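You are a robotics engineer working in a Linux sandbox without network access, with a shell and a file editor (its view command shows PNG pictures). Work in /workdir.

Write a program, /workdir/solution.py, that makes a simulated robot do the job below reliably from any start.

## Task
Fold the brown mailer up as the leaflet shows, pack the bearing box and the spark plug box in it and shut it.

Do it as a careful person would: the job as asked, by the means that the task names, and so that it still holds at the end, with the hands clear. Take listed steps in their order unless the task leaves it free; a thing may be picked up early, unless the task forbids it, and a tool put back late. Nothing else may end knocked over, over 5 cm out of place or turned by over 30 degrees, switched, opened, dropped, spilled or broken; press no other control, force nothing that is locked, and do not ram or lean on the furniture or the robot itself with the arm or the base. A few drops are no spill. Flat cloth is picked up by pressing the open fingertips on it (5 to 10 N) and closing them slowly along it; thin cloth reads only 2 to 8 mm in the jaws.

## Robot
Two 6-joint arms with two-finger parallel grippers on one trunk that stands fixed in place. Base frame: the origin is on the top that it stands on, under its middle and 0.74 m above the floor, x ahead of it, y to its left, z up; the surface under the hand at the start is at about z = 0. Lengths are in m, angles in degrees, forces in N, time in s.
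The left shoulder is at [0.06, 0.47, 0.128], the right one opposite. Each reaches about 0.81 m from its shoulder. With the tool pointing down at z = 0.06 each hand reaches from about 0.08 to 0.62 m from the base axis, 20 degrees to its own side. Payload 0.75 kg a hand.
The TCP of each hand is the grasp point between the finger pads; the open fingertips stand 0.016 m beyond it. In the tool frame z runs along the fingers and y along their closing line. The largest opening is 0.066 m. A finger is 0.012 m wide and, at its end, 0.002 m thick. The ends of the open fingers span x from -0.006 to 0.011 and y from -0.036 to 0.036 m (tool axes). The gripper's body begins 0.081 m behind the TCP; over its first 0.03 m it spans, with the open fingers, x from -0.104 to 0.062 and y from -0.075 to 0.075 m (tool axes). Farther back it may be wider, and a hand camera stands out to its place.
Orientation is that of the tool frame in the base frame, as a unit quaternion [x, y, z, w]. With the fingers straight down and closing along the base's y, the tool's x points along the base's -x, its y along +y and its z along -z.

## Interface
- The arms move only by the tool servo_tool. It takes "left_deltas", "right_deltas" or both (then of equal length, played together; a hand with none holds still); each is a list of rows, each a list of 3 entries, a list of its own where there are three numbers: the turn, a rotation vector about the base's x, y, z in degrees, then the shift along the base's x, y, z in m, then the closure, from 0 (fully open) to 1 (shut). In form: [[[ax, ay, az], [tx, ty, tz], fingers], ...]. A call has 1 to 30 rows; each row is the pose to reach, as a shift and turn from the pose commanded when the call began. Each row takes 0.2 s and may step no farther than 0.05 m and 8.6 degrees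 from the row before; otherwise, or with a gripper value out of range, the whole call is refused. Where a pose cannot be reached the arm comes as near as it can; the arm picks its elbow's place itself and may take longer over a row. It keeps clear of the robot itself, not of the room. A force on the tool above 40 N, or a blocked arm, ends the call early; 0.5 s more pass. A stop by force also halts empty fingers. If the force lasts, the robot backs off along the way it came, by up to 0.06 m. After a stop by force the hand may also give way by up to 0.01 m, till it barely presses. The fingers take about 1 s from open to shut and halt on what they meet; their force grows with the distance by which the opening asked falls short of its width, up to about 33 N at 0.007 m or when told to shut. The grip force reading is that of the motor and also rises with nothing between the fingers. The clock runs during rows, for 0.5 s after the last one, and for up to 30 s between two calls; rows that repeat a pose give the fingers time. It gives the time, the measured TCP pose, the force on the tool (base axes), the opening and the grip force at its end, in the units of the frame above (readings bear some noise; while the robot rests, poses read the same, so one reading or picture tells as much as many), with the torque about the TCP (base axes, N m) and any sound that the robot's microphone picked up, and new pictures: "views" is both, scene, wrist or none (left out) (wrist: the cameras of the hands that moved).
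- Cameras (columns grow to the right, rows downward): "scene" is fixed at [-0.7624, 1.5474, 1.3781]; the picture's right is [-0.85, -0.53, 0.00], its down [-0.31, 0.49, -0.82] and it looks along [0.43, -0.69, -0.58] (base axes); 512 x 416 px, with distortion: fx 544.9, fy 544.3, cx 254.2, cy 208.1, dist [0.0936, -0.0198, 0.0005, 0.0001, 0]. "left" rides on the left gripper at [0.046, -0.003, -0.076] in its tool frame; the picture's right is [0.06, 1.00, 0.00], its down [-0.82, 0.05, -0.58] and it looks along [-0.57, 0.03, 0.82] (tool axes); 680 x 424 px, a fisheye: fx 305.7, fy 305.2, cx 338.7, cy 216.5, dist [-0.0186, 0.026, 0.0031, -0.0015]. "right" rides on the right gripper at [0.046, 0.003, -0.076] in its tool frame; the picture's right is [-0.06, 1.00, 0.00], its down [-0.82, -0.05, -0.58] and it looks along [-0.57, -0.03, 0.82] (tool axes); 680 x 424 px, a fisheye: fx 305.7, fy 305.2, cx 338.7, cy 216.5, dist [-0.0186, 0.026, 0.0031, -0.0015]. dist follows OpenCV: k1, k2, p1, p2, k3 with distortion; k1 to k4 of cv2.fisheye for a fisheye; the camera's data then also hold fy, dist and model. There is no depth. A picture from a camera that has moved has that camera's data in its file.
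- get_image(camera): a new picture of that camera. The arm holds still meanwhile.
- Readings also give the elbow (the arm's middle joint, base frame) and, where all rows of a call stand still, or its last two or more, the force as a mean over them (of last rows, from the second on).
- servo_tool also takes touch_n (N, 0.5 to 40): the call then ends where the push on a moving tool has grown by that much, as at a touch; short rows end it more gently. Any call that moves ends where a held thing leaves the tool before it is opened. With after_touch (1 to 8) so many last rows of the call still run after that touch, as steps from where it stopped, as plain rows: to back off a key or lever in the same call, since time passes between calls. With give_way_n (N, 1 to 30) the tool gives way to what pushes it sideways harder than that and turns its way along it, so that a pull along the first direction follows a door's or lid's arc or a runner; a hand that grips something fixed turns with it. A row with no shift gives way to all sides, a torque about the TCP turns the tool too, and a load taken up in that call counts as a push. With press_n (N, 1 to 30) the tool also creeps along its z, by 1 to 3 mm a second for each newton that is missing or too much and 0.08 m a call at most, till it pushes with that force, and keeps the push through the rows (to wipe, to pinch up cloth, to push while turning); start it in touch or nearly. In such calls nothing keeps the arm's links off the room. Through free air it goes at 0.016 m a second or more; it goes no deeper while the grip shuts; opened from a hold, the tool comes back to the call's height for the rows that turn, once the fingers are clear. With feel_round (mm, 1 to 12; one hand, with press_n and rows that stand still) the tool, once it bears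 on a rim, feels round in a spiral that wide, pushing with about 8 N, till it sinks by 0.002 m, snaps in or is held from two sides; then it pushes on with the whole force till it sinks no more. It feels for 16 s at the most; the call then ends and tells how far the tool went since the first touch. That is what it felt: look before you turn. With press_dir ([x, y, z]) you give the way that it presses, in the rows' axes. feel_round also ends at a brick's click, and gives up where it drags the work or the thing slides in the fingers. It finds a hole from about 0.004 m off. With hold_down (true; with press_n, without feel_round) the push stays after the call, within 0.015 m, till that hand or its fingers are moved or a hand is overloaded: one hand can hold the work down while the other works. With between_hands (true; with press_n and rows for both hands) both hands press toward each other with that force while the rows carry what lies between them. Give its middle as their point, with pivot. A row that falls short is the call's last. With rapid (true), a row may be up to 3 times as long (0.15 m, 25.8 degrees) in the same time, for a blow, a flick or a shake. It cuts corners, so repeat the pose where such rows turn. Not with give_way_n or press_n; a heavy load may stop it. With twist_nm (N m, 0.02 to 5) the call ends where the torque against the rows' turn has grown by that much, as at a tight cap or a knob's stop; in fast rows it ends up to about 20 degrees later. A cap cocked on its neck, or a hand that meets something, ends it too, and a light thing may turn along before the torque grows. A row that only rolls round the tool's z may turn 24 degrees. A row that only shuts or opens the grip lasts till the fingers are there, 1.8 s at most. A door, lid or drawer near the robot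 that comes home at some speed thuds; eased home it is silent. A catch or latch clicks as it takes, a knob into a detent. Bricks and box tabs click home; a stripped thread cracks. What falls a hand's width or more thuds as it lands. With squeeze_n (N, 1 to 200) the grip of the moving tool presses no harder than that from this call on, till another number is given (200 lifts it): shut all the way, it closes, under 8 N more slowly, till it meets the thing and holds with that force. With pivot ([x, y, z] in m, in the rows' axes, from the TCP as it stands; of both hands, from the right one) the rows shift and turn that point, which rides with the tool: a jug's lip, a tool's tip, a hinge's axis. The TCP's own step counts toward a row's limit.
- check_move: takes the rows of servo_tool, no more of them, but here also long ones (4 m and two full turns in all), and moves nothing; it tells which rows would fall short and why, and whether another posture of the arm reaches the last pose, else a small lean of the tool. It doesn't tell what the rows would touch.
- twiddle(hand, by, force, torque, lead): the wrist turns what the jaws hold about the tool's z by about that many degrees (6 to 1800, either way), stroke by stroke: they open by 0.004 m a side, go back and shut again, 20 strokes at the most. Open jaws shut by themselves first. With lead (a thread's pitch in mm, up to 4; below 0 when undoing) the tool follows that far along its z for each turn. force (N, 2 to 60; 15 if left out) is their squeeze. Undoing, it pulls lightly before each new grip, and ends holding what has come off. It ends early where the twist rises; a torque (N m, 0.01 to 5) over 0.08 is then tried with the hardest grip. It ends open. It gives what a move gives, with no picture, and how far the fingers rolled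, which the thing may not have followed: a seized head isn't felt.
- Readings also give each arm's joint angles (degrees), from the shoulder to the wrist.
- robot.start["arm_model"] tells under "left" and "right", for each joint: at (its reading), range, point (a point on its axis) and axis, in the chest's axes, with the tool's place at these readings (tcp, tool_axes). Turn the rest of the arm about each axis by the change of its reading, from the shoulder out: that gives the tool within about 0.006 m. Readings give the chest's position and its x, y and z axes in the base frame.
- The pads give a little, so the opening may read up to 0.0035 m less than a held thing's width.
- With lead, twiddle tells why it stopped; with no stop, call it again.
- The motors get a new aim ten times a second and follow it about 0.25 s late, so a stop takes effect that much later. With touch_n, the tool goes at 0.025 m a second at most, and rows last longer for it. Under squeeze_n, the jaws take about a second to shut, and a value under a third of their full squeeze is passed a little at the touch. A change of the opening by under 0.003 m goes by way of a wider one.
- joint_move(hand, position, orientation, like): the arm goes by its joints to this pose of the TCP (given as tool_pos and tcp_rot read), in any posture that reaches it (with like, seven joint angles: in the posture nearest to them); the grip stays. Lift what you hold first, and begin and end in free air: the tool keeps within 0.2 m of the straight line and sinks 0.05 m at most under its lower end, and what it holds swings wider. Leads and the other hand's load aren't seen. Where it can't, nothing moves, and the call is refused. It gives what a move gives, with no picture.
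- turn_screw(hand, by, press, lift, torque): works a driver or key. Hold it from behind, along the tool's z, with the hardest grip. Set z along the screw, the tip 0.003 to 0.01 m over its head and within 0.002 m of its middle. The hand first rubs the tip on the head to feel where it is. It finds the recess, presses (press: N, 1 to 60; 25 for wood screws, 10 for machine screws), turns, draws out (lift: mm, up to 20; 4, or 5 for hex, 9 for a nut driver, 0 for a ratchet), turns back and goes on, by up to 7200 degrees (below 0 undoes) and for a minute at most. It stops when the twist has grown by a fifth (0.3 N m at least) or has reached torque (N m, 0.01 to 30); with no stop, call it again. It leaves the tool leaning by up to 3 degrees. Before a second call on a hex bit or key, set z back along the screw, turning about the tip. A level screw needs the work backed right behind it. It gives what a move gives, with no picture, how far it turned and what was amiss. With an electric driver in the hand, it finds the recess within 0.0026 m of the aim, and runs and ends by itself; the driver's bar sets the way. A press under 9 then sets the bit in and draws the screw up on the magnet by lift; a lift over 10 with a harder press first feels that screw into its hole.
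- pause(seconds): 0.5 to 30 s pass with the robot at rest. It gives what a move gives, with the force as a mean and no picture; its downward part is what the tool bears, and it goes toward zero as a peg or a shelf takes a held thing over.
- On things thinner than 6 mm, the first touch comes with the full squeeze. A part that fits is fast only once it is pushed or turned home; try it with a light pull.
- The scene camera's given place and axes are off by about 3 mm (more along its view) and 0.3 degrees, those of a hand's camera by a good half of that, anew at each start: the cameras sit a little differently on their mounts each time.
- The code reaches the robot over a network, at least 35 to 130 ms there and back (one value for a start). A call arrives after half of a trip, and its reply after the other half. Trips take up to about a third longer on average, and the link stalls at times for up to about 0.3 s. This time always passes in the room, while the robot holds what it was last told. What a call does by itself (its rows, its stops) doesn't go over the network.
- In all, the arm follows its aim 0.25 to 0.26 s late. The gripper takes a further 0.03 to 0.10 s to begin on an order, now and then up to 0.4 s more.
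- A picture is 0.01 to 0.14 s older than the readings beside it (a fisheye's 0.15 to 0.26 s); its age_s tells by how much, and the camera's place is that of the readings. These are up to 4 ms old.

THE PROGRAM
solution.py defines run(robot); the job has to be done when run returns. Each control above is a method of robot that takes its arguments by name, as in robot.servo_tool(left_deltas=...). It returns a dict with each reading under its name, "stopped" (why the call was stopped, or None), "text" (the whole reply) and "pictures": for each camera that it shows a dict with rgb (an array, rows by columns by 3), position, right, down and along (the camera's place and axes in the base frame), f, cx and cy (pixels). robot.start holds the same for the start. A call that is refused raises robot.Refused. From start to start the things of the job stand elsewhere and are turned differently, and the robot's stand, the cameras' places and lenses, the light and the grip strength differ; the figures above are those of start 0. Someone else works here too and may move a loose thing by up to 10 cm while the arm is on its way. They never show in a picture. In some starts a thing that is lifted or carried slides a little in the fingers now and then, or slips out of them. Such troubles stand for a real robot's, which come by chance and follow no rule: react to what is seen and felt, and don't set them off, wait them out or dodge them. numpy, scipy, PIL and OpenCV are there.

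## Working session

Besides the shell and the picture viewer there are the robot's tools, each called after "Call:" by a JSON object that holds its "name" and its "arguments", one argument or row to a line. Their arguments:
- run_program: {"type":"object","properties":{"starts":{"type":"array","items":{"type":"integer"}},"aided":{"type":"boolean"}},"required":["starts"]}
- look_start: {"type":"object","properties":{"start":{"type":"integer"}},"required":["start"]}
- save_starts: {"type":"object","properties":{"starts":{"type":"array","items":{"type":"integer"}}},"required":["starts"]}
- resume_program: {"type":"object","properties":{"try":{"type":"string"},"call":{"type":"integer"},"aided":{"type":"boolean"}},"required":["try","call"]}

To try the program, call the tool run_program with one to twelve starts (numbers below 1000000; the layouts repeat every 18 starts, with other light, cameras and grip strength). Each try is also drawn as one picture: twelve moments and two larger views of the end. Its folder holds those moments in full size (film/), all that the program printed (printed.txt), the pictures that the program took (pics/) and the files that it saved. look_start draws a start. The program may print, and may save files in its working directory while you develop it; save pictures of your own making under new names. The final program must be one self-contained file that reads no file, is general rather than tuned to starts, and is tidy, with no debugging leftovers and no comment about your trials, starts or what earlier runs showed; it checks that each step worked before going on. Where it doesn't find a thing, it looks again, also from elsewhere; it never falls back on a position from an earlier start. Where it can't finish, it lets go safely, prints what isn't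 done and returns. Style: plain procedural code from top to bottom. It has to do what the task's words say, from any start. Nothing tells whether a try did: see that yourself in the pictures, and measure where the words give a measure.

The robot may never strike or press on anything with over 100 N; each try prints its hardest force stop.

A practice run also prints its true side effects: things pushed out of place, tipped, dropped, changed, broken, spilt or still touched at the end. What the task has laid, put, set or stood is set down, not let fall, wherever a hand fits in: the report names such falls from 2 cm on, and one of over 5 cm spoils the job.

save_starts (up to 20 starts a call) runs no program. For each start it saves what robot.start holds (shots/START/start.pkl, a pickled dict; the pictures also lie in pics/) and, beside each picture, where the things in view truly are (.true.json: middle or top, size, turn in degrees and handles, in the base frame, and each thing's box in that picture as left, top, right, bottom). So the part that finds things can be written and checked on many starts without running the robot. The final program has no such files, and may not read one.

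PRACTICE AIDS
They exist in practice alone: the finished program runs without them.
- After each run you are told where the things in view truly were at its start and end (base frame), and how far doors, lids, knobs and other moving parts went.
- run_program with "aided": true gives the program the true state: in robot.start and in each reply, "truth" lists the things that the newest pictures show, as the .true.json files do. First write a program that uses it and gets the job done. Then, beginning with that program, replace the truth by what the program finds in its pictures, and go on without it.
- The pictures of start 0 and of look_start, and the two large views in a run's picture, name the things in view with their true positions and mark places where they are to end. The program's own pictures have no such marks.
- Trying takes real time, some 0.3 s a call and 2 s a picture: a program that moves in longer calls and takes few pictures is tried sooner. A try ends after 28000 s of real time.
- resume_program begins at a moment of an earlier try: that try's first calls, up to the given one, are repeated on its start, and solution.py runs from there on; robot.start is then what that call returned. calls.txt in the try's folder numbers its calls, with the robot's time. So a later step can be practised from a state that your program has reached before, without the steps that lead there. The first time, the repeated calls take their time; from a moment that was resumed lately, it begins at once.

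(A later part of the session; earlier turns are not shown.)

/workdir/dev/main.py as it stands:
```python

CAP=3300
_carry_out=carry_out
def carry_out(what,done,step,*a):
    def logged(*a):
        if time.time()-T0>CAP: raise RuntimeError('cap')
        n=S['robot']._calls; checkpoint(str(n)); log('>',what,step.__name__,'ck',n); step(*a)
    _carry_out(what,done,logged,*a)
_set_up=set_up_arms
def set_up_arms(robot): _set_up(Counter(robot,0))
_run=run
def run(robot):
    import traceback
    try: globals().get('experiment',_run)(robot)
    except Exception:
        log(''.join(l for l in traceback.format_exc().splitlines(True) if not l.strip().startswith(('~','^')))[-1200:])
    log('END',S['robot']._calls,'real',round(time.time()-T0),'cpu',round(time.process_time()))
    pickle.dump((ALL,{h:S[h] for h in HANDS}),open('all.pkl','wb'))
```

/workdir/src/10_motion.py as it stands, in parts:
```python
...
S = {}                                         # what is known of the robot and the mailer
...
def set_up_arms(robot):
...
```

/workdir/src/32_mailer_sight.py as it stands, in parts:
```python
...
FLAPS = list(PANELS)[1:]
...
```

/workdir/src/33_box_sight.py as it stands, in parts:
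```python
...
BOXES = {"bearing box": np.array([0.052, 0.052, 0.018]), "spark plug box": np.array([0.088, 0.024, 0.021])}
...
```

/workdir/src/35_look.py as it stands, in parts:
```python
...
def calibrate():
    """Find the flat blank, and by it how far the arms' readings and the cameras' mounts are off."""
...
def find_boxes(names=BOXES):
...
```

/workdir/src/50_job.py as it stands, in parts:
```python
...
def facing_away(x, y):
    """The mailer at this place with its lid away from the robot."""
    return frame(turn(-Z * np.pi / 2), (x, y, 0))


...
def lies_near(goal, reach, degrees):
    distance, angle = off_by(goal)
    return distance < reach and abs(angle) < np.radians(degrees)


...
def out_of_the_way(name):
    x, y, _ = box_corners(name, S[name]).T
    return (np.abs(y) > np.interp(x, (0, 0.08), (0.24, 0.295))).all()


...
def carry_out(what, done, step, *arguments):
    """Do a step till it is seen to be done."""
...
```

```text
truly, parts that move: brown mailer left front ear turns from 90 (shut) to 0 (open) degrees: -0 at the start, -30.8 to 152.2 on the way, 89.5 at the end; brown mailer left wall top turns from 90 (shut) to 0 (open) degrees: 0 at the start, -0.5 to 97.7 on the way, 83.4 at the end; brown mailer left outer wall turns from 90 (shut) to 0 (open) degrees: -0 at the start, -0.1 to 90.5 on the way, 89.6 at the end; brown mailer left inner wall turns from 90 (shut) to 0 (open) degrees: 0 at the start, 0 to 101.1 on the way, 95.9 at the end; brown mailer front wall turns from 90 (shut) to 0 (open) degrees: 0 at the start, 0 to 147.7 on the way, 89.9 at the end; brown mailer left back ear turns from 90 (shut) to 0 (open) degrees: 0 at the start, -20.6 to 149.6 on the way, 89.5 at the end; brown mailer right front ear turns from 90 (shut) to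 0 (open) degrees: -0 at the start, -30.8 to 153.5 on the way, 89.5 at the end; brown mailer back wall turns from 90 (shut) to 0 (open) degrees: -0 at the start, -0 to 145.2 on the way, 89.7 at the end
move the spark plug box aside: the spark plug box is not between the fingers
The mailer is folded, packed and shut.

start 93: the program ran to its end; ended at 1355 s after 517 calls; force stops 0; side effects: none; picture: runs/092_start93/film.png
truly, at the start (base frame, m): brown mailer middle [0.171, 0.003, 0.002], turned -102.0 degrees; bearing box middle [0.237, -0.275, 0.009], turned 0.0 degrees; brown mailer inside top [0.175, 0.003, 0.003], turned -102.0 degrees; spark plug box middle [0.206, 0.303, 0.011], turned 139.0 degrees; brown mailer right lid wing middle [0.32, -0.136, 0.002], turned to 0.0 degrees (shut 90.0, open 0.0); brown mailer lid middle [0.342, -0.033, 0.002], turned to -0.0 degrees (shut 90.0, open 0.0); brown mailer tuck flap middle [0.423, -0.051, 0.002], turned to -0.0 degrees (shut 90.0, open 0.0); brown mailer right back ear middle [0.232, -0.127, 0.002], turned to 0.0 degrees (shut 90.0, open 0.0); mailer leaflet middle [0.55, -0.058, 0.133], turned -96.0 degrees; brown mailer back wall middle [0.257, -0.015, 0.002], turned to -0.0 degrees (shut 90.0, open 0.0); brown mailer left back ear middle [0.28, 0.098, 0.002], turned to 0.0 degrees (shut 90.0, open 0.0); brown mailer left lid wing middle [0.364, 0.07, 0.002], turned to 0.0 degrees (shut 90.0, open 0.0); brown mailer left wall top middle [0.205, 0.16, 0.002], turned to 0.0 degrees (shut 90.0, open 0.0); brown mailer left inner wall middle [0.212, 0.193, 0.002], turned to 0.0 degrees (shut 90.0, open 0.0); brown mailer left outer wall middle [0.197, 0.126, 0.002], turned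 to -0.0 degrees (shut 90.0, open 0.0); brown mailer right outer wall middle [0.145, -0.119, 0.002], turned to -0.0 degrees (shut 90.0, open 0.0)
truly, at the end (base frame, m): brown mailer left wall top middle [0.247, 0.094, 0.065], turned to 81.5 degrees (shut 90.0, open 0.0); brown mailer right wall top middle [0.252, -0.086, 0.065], turned to 83.0 degrees (shut 90.0, open 0.0); brown mailer left outer wall middle [0.247, 0.097, 0.033], turned to 89.6 degrees (shut 90.0, open 0.0); brown mailer left lid wing middle [0.248, 0.084, 0.039], turned to 94.8 degrees (shut 90.0, open 0.0); brown mailer left inner wall middle [0.247, 0.09, 0.035], turned to 97.8 degrees (shut 90.0, open 0.0); brown mailer right outer wall middle [0.252, -0.09, 0.033], turned to 89.6 degrees (shut 90.0, open 0.0); brown mailer right lid wing middle [0.252, -0.076, 0.039], turned to 94.1 degrees (shut 90.0, open 0.0); brown mailer right inner wall middle [0.252, -0.082, 0.034], turned to 96.3 degrees (shut 90.0, open 0.0); brown mailer lid middle [0.25, 0.004, 0.062], turned to 91.2 degrees (shut 90.0, open 0.0); brown mailer front wall middle [0.192, 0.002, 0.033], turned to 89.1 degrees (shut 90.0, open 0.0); brown mailer tuck flap middle [0.196, 0.003, 0.032], turned to 88.4 degrees (shut 90.0, open 0.0); brown mailer back wall middle [0.305, 0.005, 0.033], turned to 91.2 degrees (shut 90.0, open 0.0); mailer leaflet middle [0.55, -0.058, 0.133], turned -96.0 degrees
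truly, parts that move: brown mailer right lid wing turns from 90 (shut) to 0 (open) degrees: 0 at the start, 0 to 160.2 on the way, 94.1 at the end; brown mailer lid turns from 90 (shut) to 0 (open) degrees: -0 at the start, -12.5 to 91.3 on the way, 91.2 at the end; brown mailer tuck flap turns from 90 (shut) to 0 (open) degrees: -0 at the start, -2.2 to 129.6 on the way, 88.4 at the end; brown mailer right back ear turns from 90 (shut) to 0 (open) degrees: 0 at the start, -25.3 to 150.5 on the way, 89.5 at the end; brown mailer back wall turns from 90 (shut) to 0 (open) degrees: -0 at the start, -0 to 146.9 on the way, 91.2 at the end; brown mailer left back ear turns from 90 (shut) to 0 (open) degrees: 0 at the start, -25.3 to 153.8 on the way, 89.5 at the end; brown mailer left lid wing turns from 90 (shut) to 0 (open) degrees: 0 at the start, -0.8 to 159.8 on the way, 94.8 at the end; brown mailer left wall top turns from 90 (shut) to 0 (open) degrees: 0 at the start, -0.6 to 98.6 on the way, 81.5 at the end
The mailer is folded, packed and shut.

start 94: the program ran to its end; ended at 1426 s after 550 calls; force stops 0; side effects: none; picture: runs/092_start94/film.png
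truly, at the start (base frame, m): brown mailer middle [0.175, 0.114, 0.002], turned 61.0 degrees; bearing box middle [0.279, 0.446, 0.009], turned -125.0 degrees; brown mailer inside top [0.172, 0.116, 0.003], turned 61.0 degrees; spark plug box middle [0.076, -0.227, 0.011], turned 62.0 degrees; brown mailer right inner wall middle [0.27, 0.283, 0.002], turned to 0.0 degrees (shut 90.0, open 0.0); brown mailer right wall top middle [0.254, 0.253, 0.002], turned to 0.0 degrees (shut 90.0, open 0.0); brown mailer right outer wall middle [0.236, 0.223, 0.002], turned to -0.0 degrees (shut 90.0, open 0.0); brown mailer right front ear middle [0.307, 0.172, 0.002], turned to -0.0 degrees (shut 90.0, open 0.0); brown mailer right back ear middle [0.156, 0.257, 0.002], turned to 0.0 degrees (shut 90.0, open 0.0)
truly, at the end (base frame, m): brown mailer left wall top middle [0.252, 0.097, 0.065], turned to 79.9 degrees (shut 90.0, open 0.0); brown mailer right wall top middle [0.254, -0.084, 0.065], turned to 81.7 degrees (shut 90.0, open 0.0); brown mailer left outer wall middle [0.252, 0.1, 0.033], turned to 89.6 degrees (shut 90.0, open 0.0); brown mailer left lid wing middle [0.253, 0.087, 0.039], turned to 94.0 degrees (shut 90.0, open 0.0); brown mailer left inner wall middle [0.252, 0.093, 0.035], turned to 99.4 degrees (shut 90.0, open 0.0); brown mailer right outer wall middle [0.254, -0.087, 0.033], turned to 89.6 degrees (shut 90.0, open 0.0); brown mailer right lid wing middle [0.255, -0.074, 0.039], turned to 94.2 degrees (shut 90.0, open 0.0); brown mailer right inner wall middle [0.254, -0.08, 0.035], turned to 97.6 degrees (shut 90.0, open 0.0); brown mailer lid middle [0.253, 0.007, 0.062], turned to 91.1 degrees (shut 90.0, open 0.0); brown mailer front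 wall middle [0.196, 0.006, 0.033], turned to 89.1 degrees (shut 90.0, open 0.0); brown mailer tuck flap middle [0.199, 0.006, 0.032], turned to 88.5 degrees (shut 90.0, open 0.0); brown mailer back wall middle [0.309, 0.007, 0.033], turned to 91.2 degrees (shut 90.0, open 0.0)
truly, parts that move: brown mailer right inner wall turns from 90 (shut) to 0 (open) degrees: 0 at the start, 0 to 109.2 on the way, 97.6 at the end; brown mailer right wall top turns from 90 (shut) to 0 (open) degrees: 0 at the start, -0.5 to 98.2 on the way, 81.7 at the end; brown mailer right outer wall turns from 90 (shut) to 0 (open) degrees: -0 at the start, -0.1 to 90.4 on the way, 89.6 at the end; brown mailer right front ear turns from 90 (shut) to 0 (open) degrees: -0 at the start, -25.5 to 151.5 on the way, 89.5 at the end; brown mailer right back ear turns from 90 (shut) to 0 (open) degrees: 0 at the start, -22.3 to 149.3 on the way, 89.5 at the end; brown mailer back wall turns from 90 (shut) to 0 (open) degrees: -0 at the start, -0 to 145.9 on the way, 91.2 at the end; brown mailer lid turns from 90 (shut) to 0 (open) degrees: -0 at the start, -13 to 91.2 on the way, 91.1 at the end; brown mailer right lid wing turns from 90 (shut) to 0 (open) degrees: 0 at the start, 0 to 159.7 on the way, 94.2 at the end
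The mailer is folded, packed and shut.

start 95: the program ran to its end; ended at 1546 s after 583 calls; force stops 1, the hardest at 40 N; side effects: none; picture: runs/092_start95/film.png
truly, at the start (base frame, m): brown mailer middle [0.139, -0.062, 0.002], turned 87.0 degrees; bearing box middle [-0.002, 0.259, 0.009], turned -26.0 degrees; brown mailer inside top [0.135, -0.062, 0.003], turned 87.0 degrees; spark plug box middle [0.313, -0.268, 0.011], turned -79.0 degrees; brown mailer right front ear middle [0.232, 0.048, 0.002], turned to -0.0 degrees (shut 90.0, open 0.0); brown mailer front wall middle [0.227, -0.067, 0.002], turned to 0.0 degrees (shut 90.0, open 0.0); brown mailer right outer wall middle [0.146, 0.063, 0.002], turned to -0.0 degrees (shut 90.0, open 0.0); brown mailer right wall top middle [0.148, 0.097, 0.002], turned to 0.0 degrees (shut 90.0, open 0.0); brown mailer right inner wall middle [0.149, 0.132, 0.002], turned to 0.0 degrees (shut 90.0, open 0.0); brown mailer left front ear middle [0.219, -0.182, 0.002], turned to -0.0 degrees (shut 90.0, open 0.0); brown mailer left outer wall middle [0.132, -0.187, 0.002], turned to -0.0 degrees (shut 90.0, open 0.0); brown mailer back wall middle [0.051, -0.057, 0.002], turned to -0.0 degrees (shut 90.0, open 0.0); brown mailer left wall top middle [0.13, -0.222, 0.002], turned to 0.0 degrees (shut 90.0, open 0.0); brown mailer left inner wall middle [0.128, -0.256, 0.002], turned to 0.0 degrees (shut 90.0, open 0.0); brown mailer left back ear middle [0.046, -0.172, 0.002], turned to 0.0 degrees (shut 90.0, open 0.0); brown mailer lid middle [-0.035, -0.053, 0.002], turned to -0.0 degrees (shut 90.0, open 0.0)
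truly, at the end (base frame, m): brown mailer left wall top middle [0.26, 0.096, 0.065], turned to 84.7 degrees (shut 90.0, open 0.0); brown mailer right wall top middle [0.255, -0.084, 0.065], turned to 86.5 degrees (shut 90.0, open 0.0); brown mailer left outer wall middle [0.26, 0.1, 0.033], turned to 89.6 degrees (shut 90.0, open 0.0); brown mailer left lid wing middle [0.261, 0.086, 0.039], turned to 95.4 degrees (shut 90.0, open 0.0); brown mailer left inner wall middle [0.26, 0.093, 0.034], turned to 94.6 degrees (shut 90.0, open 0.0); brown mailer right outer wall middle [0.255, -0.087, 0.033], turned to 89.6 degrees (shut 90.0, open 0.0); brown mailer right lid wing middle [0.257, -0.075, 0.039], turned to 91.6 degrees (shut 90.0, open 0.0); brown mailer right inner wall middle [0.256, -0.08, 0.034], turned to 92.8 degrees (shut 90.0, open 0.0); brown mailer lid middle [0.258, 0.006, 0.062], turned to 91.6 degrees (shut 90.0, open 0.0); brown mailer front wall middle [0.201, 0.008, 0.033], turned to 89.1 degrees (shut 90.0, open 0.0); brown mailer tuck flap middle [0.204, 0.008, 0.032], turned to 88.0 degrees (shut 90.0, open 0.0); brown mailer back wall middle [0.314, 0.005, 0.033], turned to 90.7 degrees (shut 90.0, open 0.0)
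truly, parts that move: brown mailer right front ear turns from 90 (shut) to 0 (open) degrees: -0 at the start, -27.6 to 152 on the way, 89.5 at the end; brown mailer front wall turns from 90 (shut) to 0 (open) degrees: 0 at the start, 0 to 146.3 on the way, 89.1 at the end; brown mailer right outer wall turns from 90 (shut) to 0 (open) degrees: -0 at the start, -0.1 to 90.4 on the way, 89.6 at the end; brown mailer right wall top turns from 90 (shut) to 0 (open) degrees: 0 at the start, -0.4 to 98.2 on the way, 86.5 at the end; brown mailer right inner wall turns from 90 (shut) to 0 (open) degrees: 0 at the start, 0 to 99.1 on the way, 92.8 at the end; brown mailer left front ear turns from 90 (shut) to 0 (open) degrees: -0 at the start, -27.6 to 154.4 on the way, 89.5 at the end; brown mailer left outer wall turns from 90 (shut) to 0 (open) degrees: -0 at the start, -0.1 to 90.4 on the way, 89.6 at the end; brown mailer back wall turns from 90 (shut) to 0 (open) degrees: -0 at the start, -0 to 145.8 on the way, 90.7 at the end
move the bearing box aside: the bearing box is not between the fingers
turn the blank round: stopped in row 4 (right hand): the force on the tool passed its limit at 40 N (the readings are from after the stop); the commanded pose is now the measured one
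The mailer is folded, packed and shut.
```

```bash
cd /workdir && cat dev/ends.py && python3 dev/ends.py 092; ls runs | grep ^092; cmp <(cat src/*.py) solution.py && echo same
```

```text
import sys,glob,cv2,numpy as np
sys.path.insert(0,'dev'); from mont import mont
ims=[];labs=[]
for d in sorted(glob.glob(f'runs/{sys.argv[1]}_start*')):
    p=sorted(glob.glob(d+'/pics/*.png'),key=lambda f:int(f.split('/')[-1].split('_')[0]))
    for f in (p[-4],p[-2]):
        i=cv2.imread(f)[60:330,190:490]; ims.append(i); labs.append(d.split('_')[-1])
mont(ims,'view/ends.png',6,0.85,labs)
092_start84
092_start85
092_start86
092_start87
092_start88
092_start89
092_start90
092_start91
092_start92
092_start93
092_start94
092_start95
same
```

View /workdir/view/ends.png

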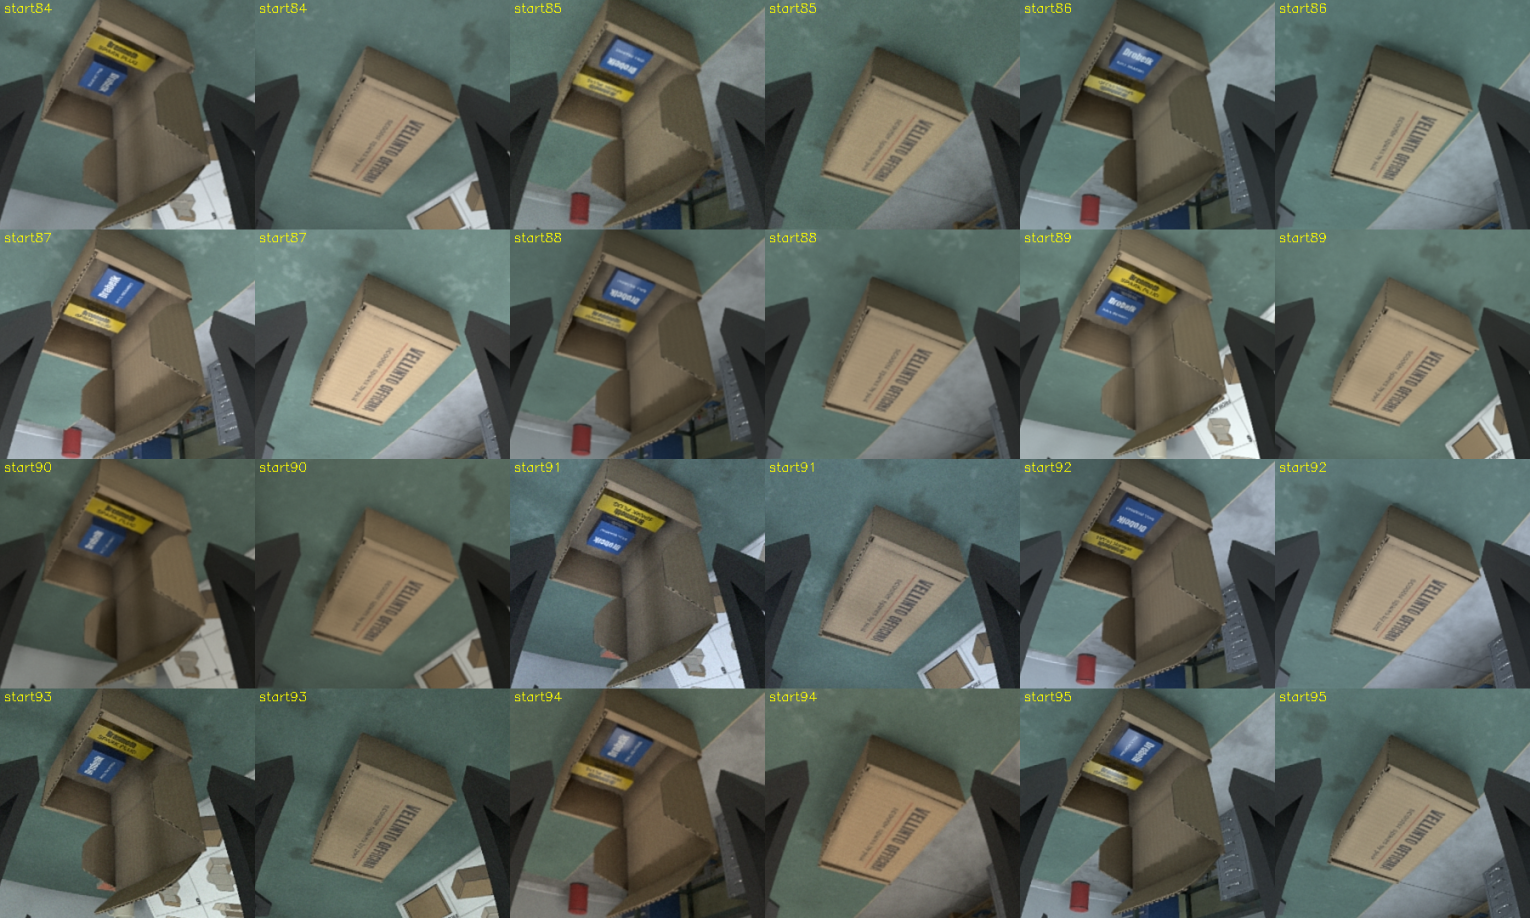

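```bash
cd /workdir && ls runs/092_start95 runs/092_start95/pics | head -40; grep -n -i "stop\|limit" runs/092_start95/calls.txt | head; sed -n 30,90p runs/092_start95/calls.txt | cut -c1-220
```

```text
runs/092_start95:
calls.txt
film
film.png
pics
printed.txt
solution.py

runs/092_start95/pics:
000_left.json
000_left.png
000_right.json
000_right.png
000_scene.json
000_scene.png
003_left.json
003_left.png
004_right.json
004_right.png
006_left.json
006_left.png
007_right.json
007_right.png
010_left.json
010_left.png
011_right.json
011_right.png
013_left.json
013_left.png
014_right.json
014_right.png
017_left.json
017_left.png
018_right.json
018_right.png
020_left.json
020_left.png
021_right.json
021_right.png
026_left.json
30 54.2 s servo_tool
31 55.7 s servo_tool
32 57.5 s servo_tool
33 58.7 s servo_tool
34 63.2 s servo_tool
35 63.4 s get_image
36 63.5 s get_image
37 67.0 s servo_tool
38 67.1 s get_image
39 69.3 s servo_tool
40 69.4 s get_image
41 70.9 s servo_tool
42 71.0 s get_image
43 73.1 s servo_tool
44 74.5 s servo_tool
45 77.0 s servo_tool
46 79.7 s servo_tool
47 81.4 s servo_tool
48 86.3 s servo_tool
49 87.5 s servo_tool
50 89.5 s servo_tool
51 91.6 s servo_tool
52 94.5 s servo_tool
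53 96.4 s servo_tool
54 96.5 s get_image
55 99.2 s servo_tool
56 99.3 s get_image
57 101.4 s servo_tool
58 104.0 s servo_tool
59 106.7 s servo_tool
60 108.3 s servo_tool
61 114.2 s servo_tool
62 115.4 s servo_tool
63 117.5 s servo_tool
64 119.6 s servo_tool
65 122.5 s servo_tool
66 124.7 s servo_tool
67 124.9 s get_image
68 130.8 s servo_tool
69 136.4 s servo_tool
70 138.4 s servo_tool
71 140.1 s servo_tool
72 141.6 s servo_tool
73 143.1 s servo_tool
74 144.9 s servo_tool
75 148.0 s servo_tool
76 149.4 s servo_tool
77 151.2 s servo_tool
78 154.3 s servo_tool
79 158.8 s servo_tool
80 158.9 s get_image
81 159.1 s get_image
82 163.6 s servo_tool
83 165.7 s servo_tool
84 167.3 s servo_tool
85 173.5 s servo_tool
86 175.3 s servo_tool
87 176.9 s servo_tool
88 182.5 s servo_tool
89 182.6 s get_image
90 182.8 s get_image
```

```bash
cd /workdir && ls runs/092_start86/film runs/092_start95/film; ls runs/092_start95/pics | grep png | sed -n 14,60p | tr '\n' ' '; cat dev/mont.py; cat dev/b.sh; cat dev/k.py
```

```text
runs/092_start86/film:
00_0s.png
01_45s.png
02_96s.png
03_147s.png
04_239s.png
05_333s.png
06_528s.png
07_732s.png
08_906s.png
09_1064s.png
10_1311s.png
11_1482s.png

runs/092_start95/film:
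00_0s.png
01_40s.png
02_92s.png
03_138s.png
04_225s.png
05_323s.png
06_524s.png
07_736s.png
08_911s.png
09_1069s.png
10_1320s.png
11_1546s.png
020_left.png 021_right.png 026_left.png 027_right.png 030_left.png 044_left.png 045_right.png 047_left.png 050_left.png 052_left.png 068_left.png 071_right.png 085_right.png 102_left.png 103_right.png 113_left.png 114_right.png 124_left.png 125_right.png 136_left.png 137_right.png 147_left.png 148_right.png 157_left.png 158_right.png 186_left.png 187_right.png 196_left.png 197_right.png 224_left.png 225_right.png 234_left.png 235_right.png 254_left.png 255_right.png 264_left.png 265_right.png 282_left.png 283_right.png 299_left.png 300_right.png 317_left.png 318_right.png 334_left.png 335_right.png 360_left.png 361_right.png import sys, cv2, numpy as np
def mont(files, out, cols=3, scale=1.0, labels=None):
    ims=[cv2.imread(f) if isinstance(f,str) else f for f in files]
    h=max(i.shape[0] for i in ims); w=max(i.shape[1] for i in ims)
    rows=(len(ims)+cols-1)//cols
    M=np.zeros((rows*h,cols*w,3),np.uint8)
    for k,i in enumerate(ims):
        i=i.copy()
        lab = labels[k] if labels else (files[k].split('/')[-1] if isinstance(files[k],str) else str(k))
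        cv2.putText(i,lab,(4,14),cv2.FONT_HERSHEY_SIMPLEX,0.5,(0,255,255),1)
        M[k//cols*h:k//cols*h+i.shape[0],k%cols*w:k%cols*w+i.shape[1]]=i
    if scale!=1: M=cv2.resize(M,None,fx=scale,fy=scale,interpolation=cv2.INTER_AREA if scale<1 else cv2.INTER_CUBIC)
    cv2.imwrite(out,M)
if __name__=='__main__':
    mont(sys.argv[4:],sys.argv[1],int(sys.argv[2]),float(sys.argv[3]))
#!/bin/bash
# b.sh extra files...
cd /workdir; cat src/*.py dev/devlib.py "$@" dev/main.py | python3 dev/hooks.py > solution.py; python3 -m py_compile solution.py
# k.py run first last : calls with tips and forces
from off import *
run=sorted(glob.glob(f'/workdir/runs/{sys.argv[1]}*'))[-1]; A,arms=pickle.load(open(run+'/all.pkl','rb'))
np.set_printoptions(precision=0)
for n,k,names,goals,M,r in A:
    if int(sys.argv[2])<=n<=int(sys.argv[3]) and k!='get_image':
        who=[x for x in names if x.split(':')[0] not in('play','move','travel','wait','g')][:2]; o=[]
        for h in (sys.argv[4:] or HANDS):
            q=np.radians(r[h+'_joint angles'])[JOINTS]; T=forward(arms[h],q+arms[h]['offset'])[0]
            o.append(f"{h[0]} {1000*apply(inverse(M)@T,[0.00275,0,TIP])} F{M[:3,:3].T@r[h+'_contact_force']} op{r[h+'_opening']*1000:.0f}/{r[h+'_finger_force']:.0f}"+(f' q{np.degrees(q)}' if os.environ.get('Q') else ''))
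        print(n,f"t{r['time']:.0f}",*who,*o,(r['stopped'] or '')[:50],r.get('heard') or '')
```

View /workdir/runs/092_start86/film.png

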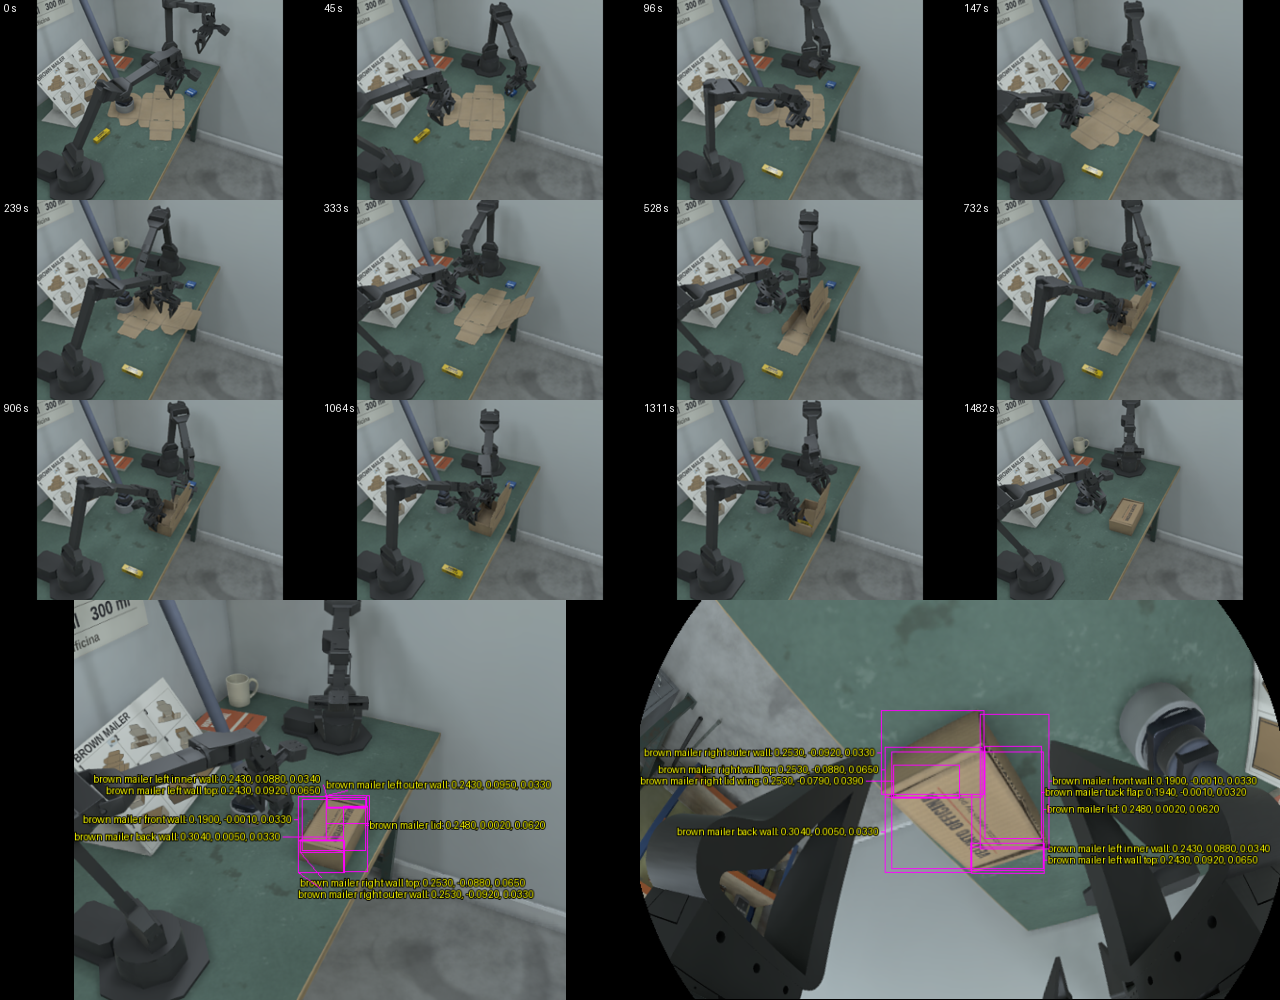

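View /workdir/runs/092_start95/film.png

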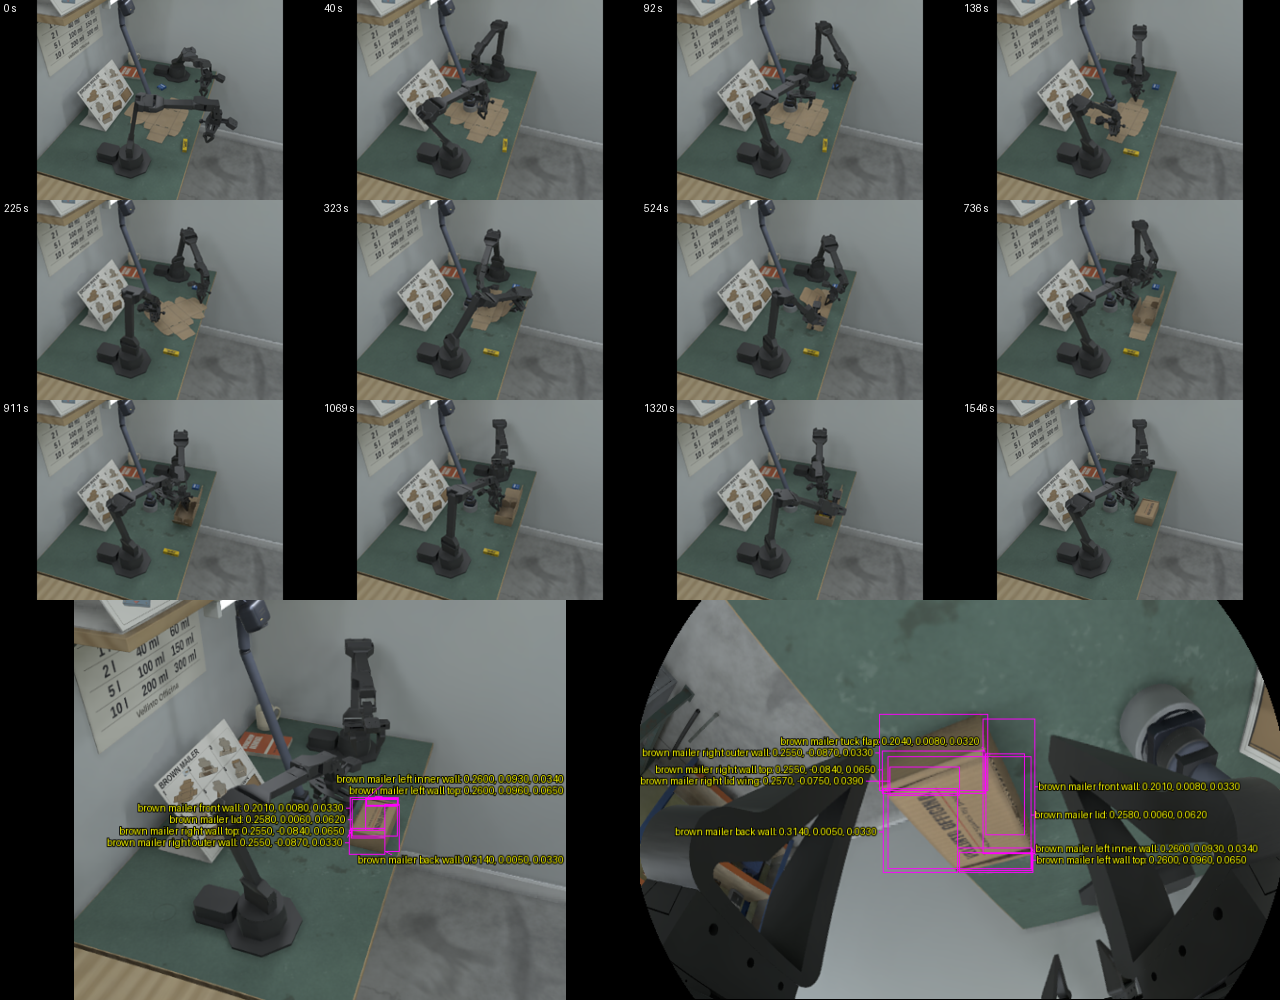

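```bash
cd /workdir && sed -n 66,150p runs/092_start95/calls.txt | awk '{printf "%s:%s:%s  ", $1,$2,substr($4,1,5)} END{print ""}'; cat dev/main.py; cat dev/spy.py | head -60; cat dev/sum.sh
```

```text
66:124.7:servo  67:124.9:get_i  68:130.8:servo  69:136.4:servo  70:138.4:servo  71:140.1:servo  72:141.6:servo  73:143.1:servo  74:144.9:servo  75:148.0:servo  76:149.4:servo  77:151.2:servo  78:154.3:servo  79:158.8:servo  80:158.9:get_i  81:159.1:get_i  82:163.6:servo  83:165.7:servo  84:167.3:servo  85:173.5:servo  86:175.3:servo  87:176.9:servo  88:182.5:servo  89:182.6:get_i  90:182.8:get_i  91:188.1:servo  92:190.1:servo  93:191.8:servo  94:196.7:servo  95:198.3:servo  96:200.0:servo  97:205.1:servo  98:205.2:get_i  99:205.4:get_i  100:211.5:servo  101:213.5:servo  102:215.2:servo  103:220.1:servo  104:225.0:servo  105:226.6:servo  106:228.2:servo  107:233.5:servo  108:233.7:get_i  109:233.8:get_i  110:239.1:servo  111:241.2:servo  112:242.8:servo  113:249.3:servo  114:251.0:servo  115:252.6:servo  116:257.7:servo  117:257.9:get_i  118:258.0:get_i  119:263.1:servo  120:265.1:servo  121:266.8:servo  122:270.1:servo  123:271.7:servo  124:273.4:servo  125:278.1:servo  126:278.2:get_i  127:278.4:get_i  128:284.6:servo  129:286.9:servo  130:289.8:servo  131:293.6:servo  132:295.9:servo  133:299.4:servo  134:303.4:servo  135:307.4:servo  136:310.3:servo  137:312.4:servo  138:313.7:servo  139:314.9:servo  140:316.4:servo  141:318.8:servo  142:322.9:servo  143:327.6:servo  144:333.3:pause  145:337.1:servo  146:339.2:servo  147:340.8:servo  148:343.3:servo  149:345.3:servo  150:351.6:servo  

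CAP=3300
_carry_out=carry_out
def carry_out(what,done,step,*a):
    def logged(*a):
        if time.time()-T0>CAP: raise RuntimeError('cap')
        n=S['robot']._calls; checkpoint(str(n)); log('>',what,step.__name__,'ck',n); step(*a)
    _carry_out(what,done,logged,*a)
_set_up=set_up_arms
def set_up_arms(robot): _set_up(Counter(robot,0))
_run=run
def run(robot):
    import traceback
    try: globals().get('experiment',_run)(robot)
    except Exception:
        log(''.join(l for l in traceback.format_exc().splitlines(True) if not l.strip().startswith(('~','^')))[-1200:])
    log('END',S['robot']._calls,'real',round(time.time()-T0),'cpu',round(time.process_time()))
    pickle.dump((ALL,{h:S[h] for h in HANDS}),open('all.pkl','wb'))
# truth after each move of chosen steps
SPY={'catch_side':'wall','pinch_side':'wall','lock_side':'wall','press_tabs_home':'wall','roll_side':'wall','raise_side':'wall','raise_front_wall':'lid','prise_lid':'lid','erect_back_wall':'lid','shut_lid':'lid','put_back':'lid','bend_wing':'lid','flatten_wing':'lid','bend_tuck':'lid','turn_flap':'lid'}
_move=move
def move(hand,*a,**k):
    _move(hand,*a,**k); fr=sys._getframe(1); name=fr.f_code.co_name; I=lambda v:' '.join('%d'%round(x) for x in v)
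    if DRY: return
    r=S['reply']; F=lambda h:I(S['M'][:3,:3].T@r[h+'_contact_force'])
    if name in SPY and TRUTH and not(len(a)==1 and not isinstance(a[0],tuple) and k.get('step',1)>0.011 and 'opening' not in k):
        side=fr.f_locals.get('hand',hand); S['robot'].get_image(camera=hand); A=true_angles(); t=TRUTH['brown mailer']
        tip=1000*apply(inverse(S['M'])@where(hand),[0.00275,0,TIP]); rel=1000*apply(inverse(S['M']),t['centre'])
        ks=[side+' outer wall',side+' wall top',side+' inner wall',side+' front ear',side+' back ear','front wall','back wall','lid'] if SPY[name]=='wall' else ['lid','tuck flap','left lid wing','right lid wing','front wall','back wall']
        log(f"      .{name[:7]} {hand[0]}{S['robot']._calls} [{I(A.get(n,0) for n in ks)}] tip {I(tip)} F {F(hand)} op {r[hand+'_opening']*1000:.0f}/{r[hand+'_finger_force']:.0f} M {I(rel)} t{t['tilt']}")
#!/bin/bash
# sum.sh RUN
cd /workdir
for d in runs/$1_start*; do echo "== $d $(grep -E '^END' $d/log.txt) | $(tail -n 3 $d/printed.txt | grep -E 'folded|Not done' | cut -c1-150)"
grep -E "^>" $d/log.txt | awk '{print $(NF-2)}' | uniq -c | awk '{printf "%s%s ", $2, ($1>1?"x"$1:"")}' | sed 's/start_back_wall raise_front_wall raise_back_wall fold_earx4/WALLS/; s/bend_wing flatten_wing bend_wing flatten_wing bend_tuck/WINGS/'; echo
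grep -E "BAD|RECOVER|NOT FOUND|^!!|Error" $d/log.txt | cut -c1-200; done
```

```bash
cd /workdir && cp solution.py old/solution_092.py && cat dev/devlib.py | head -120; cat dev/hooks.py; ls dev | tr '\n' ' '
```

```text
# ---------------------------------------------------------------- DEV
import pickle, os, sys, time, builtins
np.set_printoptions(suppress=True, linewidth=200, precision=3)
T0=time.time(); RECORD=[]; ALL=[]; TRUTH={}; DRY=False; STAGE=[0]
def log(*a):
    with open('log.txt','a') as f: builtins.print(*a,file=f)
def print(*a,**k):
    if not DRY: log('!!',*a)
    builtins.print(*a,**k)
def short(n): return ''.join(w[0] for w in n.split()) if ' ' in n else n
def true_frame(t): return frame(turn(Z*np.radians(t['yaw'])),np.array(t['centre'])-[0,0,t['size'][2]/2 if 'box' in t['name'] else t['centre'][2]])
def true_angles(): return {n:t['now'] for n,t in TRUTH.items() if 'now' in t}
class Counter:
    def __init__(s,r,n): s._r=r; s._calls=n; s.start=r.start; s.Refused=r.Refused; s.take(r.start)
    def take(s,out):
        for t in out.get('truth',[]): TRUTH[t['name'].replace('brown mailer ','')]=dict(t,call=s._calls)
    def __getattr__(s,k):
        f=getattr(s._r,k)
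        def g(**kw):
            out=f(**kw); s._calls+=1; s.take(out)
            fr=sys._getframe(1); names=[]
            while fr and len(names)<7: names.append(f'{fr.f_code.co_name}:{fr.f_lineno}'); fr=fr.f_back
            ALL.append((s._calls,k,names,{h:S[h]['goal'] for h in HANDS},S.get('M'),{a:b for a,b in out.items() if a not in('pictures','truth','text')}))
            if out.get('heard') or out.get('stopped'): log('   ',s._calls,out.get('heard') or '',(out.get('stopped') or '')[:110])
            return out
        return g
def checkpoint(name):
    d={k:v for k,v in S.items() if k not in('robot','reply')}; d['calls']=S['robot']._calls; d['TRUTH']=dict(TRUTH)
    pickle.dump(d,open(f'ck_{name}.pkl','wb'))
def restore(robot,run,name):
    d=pickle.load(open(f'/workdir/runs/{run}/ck_{name}.pkl','rb')); TRUTH.update(d.pop('TRUTH')); S.update(d); S['robot']=Counter(robot,d['calls']); S['reply']=robot.start
def state_line(tag,A,M):
    return f"{tag} n={S['robot']._calls} t={S['reply']['time']:.0f} r={time.time()-T0:.0f} ({M[0,3]*1000:.0f},{M[1,3]*1000:.0f},{np.degrees(np.arctan2(M[1,0],M[0,0])):.0f}) "+' '.join(f'{short(n)}={a:.0f}' for n,a in A.items() if abs(a-SHOWN.get(n,0))>2.5 and not SHOWN.update({n:a}))
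SHOWN={}
def caller():
    fr=sys._getframe(2)
    while fr.f_code.co_name in('look','look_again','record'): fr=fr.f_back
    return fr.f_code.co_name
def record(kind,pictures,*args):
    slim=[{k:(cv2.imencode('.png',v)[1] if k=='rgb' else v) for k,v in p.items() if k not in('colours','light','red','votes')} for p in pictures]
    st={k:(dict(v) if isinstance(v,dict) else v) for k,v in S.items() if k not in('robot','reply')}
    pickle.dump(dict(kind=kind,tag=caller(),pictures=slim,args=args,S=st,truth=dict(TRUTH),call=S['robot']._calls),open(f"rec_{S['robot']._calls:04d}_{len(RECORD):03d}.pkl",'wb')); RECORD.append(1)
import sys
def hooked(s):
    s=s.replace("    if (votes < 0).sum() > 0.07","    S['fit']=(guess,(votes < 0).sum() / (votes > 0).sum(),close.sum(),len(close))\n    if (votes < 0).sum() > 0.07")
    return s.replace("    found = [option for option in found if","    S['found']=found\n    found = [option for option in found if")
if __name__=='__main__': sys.stdout.write(hooked(sys.stdin.read()))
__pycache__ aided.py avg.png b.sh c.py cal3.pkl cal_exp.py cam.py close_exp.py dd.py devlib.py dry.py dry2.py ed.py ends.py exp.py fast.py fault.py flat.py front_exp.py hooks.py k.py kin.py l.sh lid_exp.py main.py mont.py off.py p.sh prise_exp.py rec.py shut_exp.py side2_exp.py side_exp.py spy.py sum.sh t1.py t10.py t11.py t12.py t13.py t14.py t15.py t16.py t17.py t18.py t19.py t2.py t20.py t21.py t22.py t23.py t24.py t25.py t26.py t27.py t28.py t29.py t3.py t30.py t31.py t32.py t33.py t34.py t35.py t36.py t37.py t38.py t39.py t4.py t40.py t41.py t42.py t43.py t44.py t45.py t46.py t47.py t48.py t49.py t5.py t50.py t51.py t52.py t53.py t54.py t6.py t60.py t61.py t62.py t63.py t64.py t65.py t7.py t8.py t9.py viz.py 
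```

```bash
cd /workdir && cat dev/aided.py | head -50; cat > dev/open_exp.py <<'E'
def experiment(robot):
    set_up_arms(robot)
    S.update(angles=dict.fromkeys(FLAPS, 0.0), fast={}, worked=[])
    calibrate()
    find_boxes()
    for name in BOXES:
        carry_out(f"move the {name} aside", lambda: out_of_the_way(name), put_aside, name)
    carry_out("turn the blank round", lambda: lies_near(facing_away(0.13, 0.02), 0.07, 14), place, 0.13, 0)
E
dev/b.sh dev/open_exp.py && echo built
```

```text
# log sight against truth (works without truth as well)
def sight_line(tag,ok):
    M=S['M']; f=S.get('fit') or (0,0,0,0); A=true_angles(); out=[]; n0=S['robot']._calls
    for n,a in S['angles'].items():
        fresh=n in A and n0-TRUTH[n]['call']<3; t=A[n] if fresh else a
        if abs(t-SHOWN.get(n,0))>3 or abs(t-a)>7:
            SHOWN[n]=t; out.append(f'{short(n)}={a:.0f}'+(f'/{t:.0f}' if abs(t-a)>2.5 else '' if fresh or not A else '?'))
    e=''
    if 'brown mailer' in TRUTH and n0-TRUTH['brown mailer']['call']<3 and max(map(abs,A.values()),default=0)>-1:
        t=TRUTH['brown mailer']; D=inverse(true_frame(t))@M; e=f" e({D[0,3]*1000:.0f},{D[1,3]*1000:.0f},{np.degrees(turn_vector(D[:3,:3])[2]):.1f})"+(f" TILT{t['tilt']}" if t['tilt']>2 else '')
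    log(f"  {'' if ok else 'BAD '}{tag} n={n0} t={S['reply']['time']:.0f} ({M[0,3]*1000:.0f},{M[1,3]*1000:.0f},{np.degrees(np.arctan2(M[1,0],M[0,0])):.0f}){e} [{f[1]*100:.0f}% {f[2]}/{f[3]}] "+' '.join(out))
_follow,_recover,_find_box=follow_mailer,recover_mailer,find_box
def follow_mailer(pictures,expected):
    record('follow',pictures,expected); ok=_follow(pictures,expected); sight_line(caller(),ok); return ok
def recover_mailer(pictures,expected):
    ok=_recover(pictures,expected); sight_line('RECOVER',ok); return ok
def find_box(name,pictures):
    record('box',pictures,name); ok=_find_box(name,pictures); t=TRUTH.get(name); e=''
    if ok:
        T=S[name]; e=f"({T[0,3]*1000:.0f},{T[1,3]*1000:.0f},{np.degrees(np.arctan2(T[1,0],T[0,0])):.0f})"
        if t and S['robot']._calls-t['call']<3: e+=f" e({(T[0,3]-t['centre'][0])*1000:.0f},{(T[1,3]-t['centre'][1])*1000:.0f},{(np.degrees(np.arctan2(T[1,0],T[0,0]))-t['yaw']+45)%90-45:.0f})"+(f" TILT{t['tilt']}" if t['tilt']>2 else '')
    if ok or caller()!='find_boxes' or 'box' in str([f.name for f in __import__('traceback').extract_stack() if f.name=='look_at_box']): log('   ',caller(),short(name),S['robot']._calls,e or 'NOT FOUND',[round(float(f[1]),2) for f in S['found']])
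    return ok
built
```

```bash
cd /workdir && dev/b.sh dev/aided.py dev/open_exp.py && echo built
```

```text
built
```

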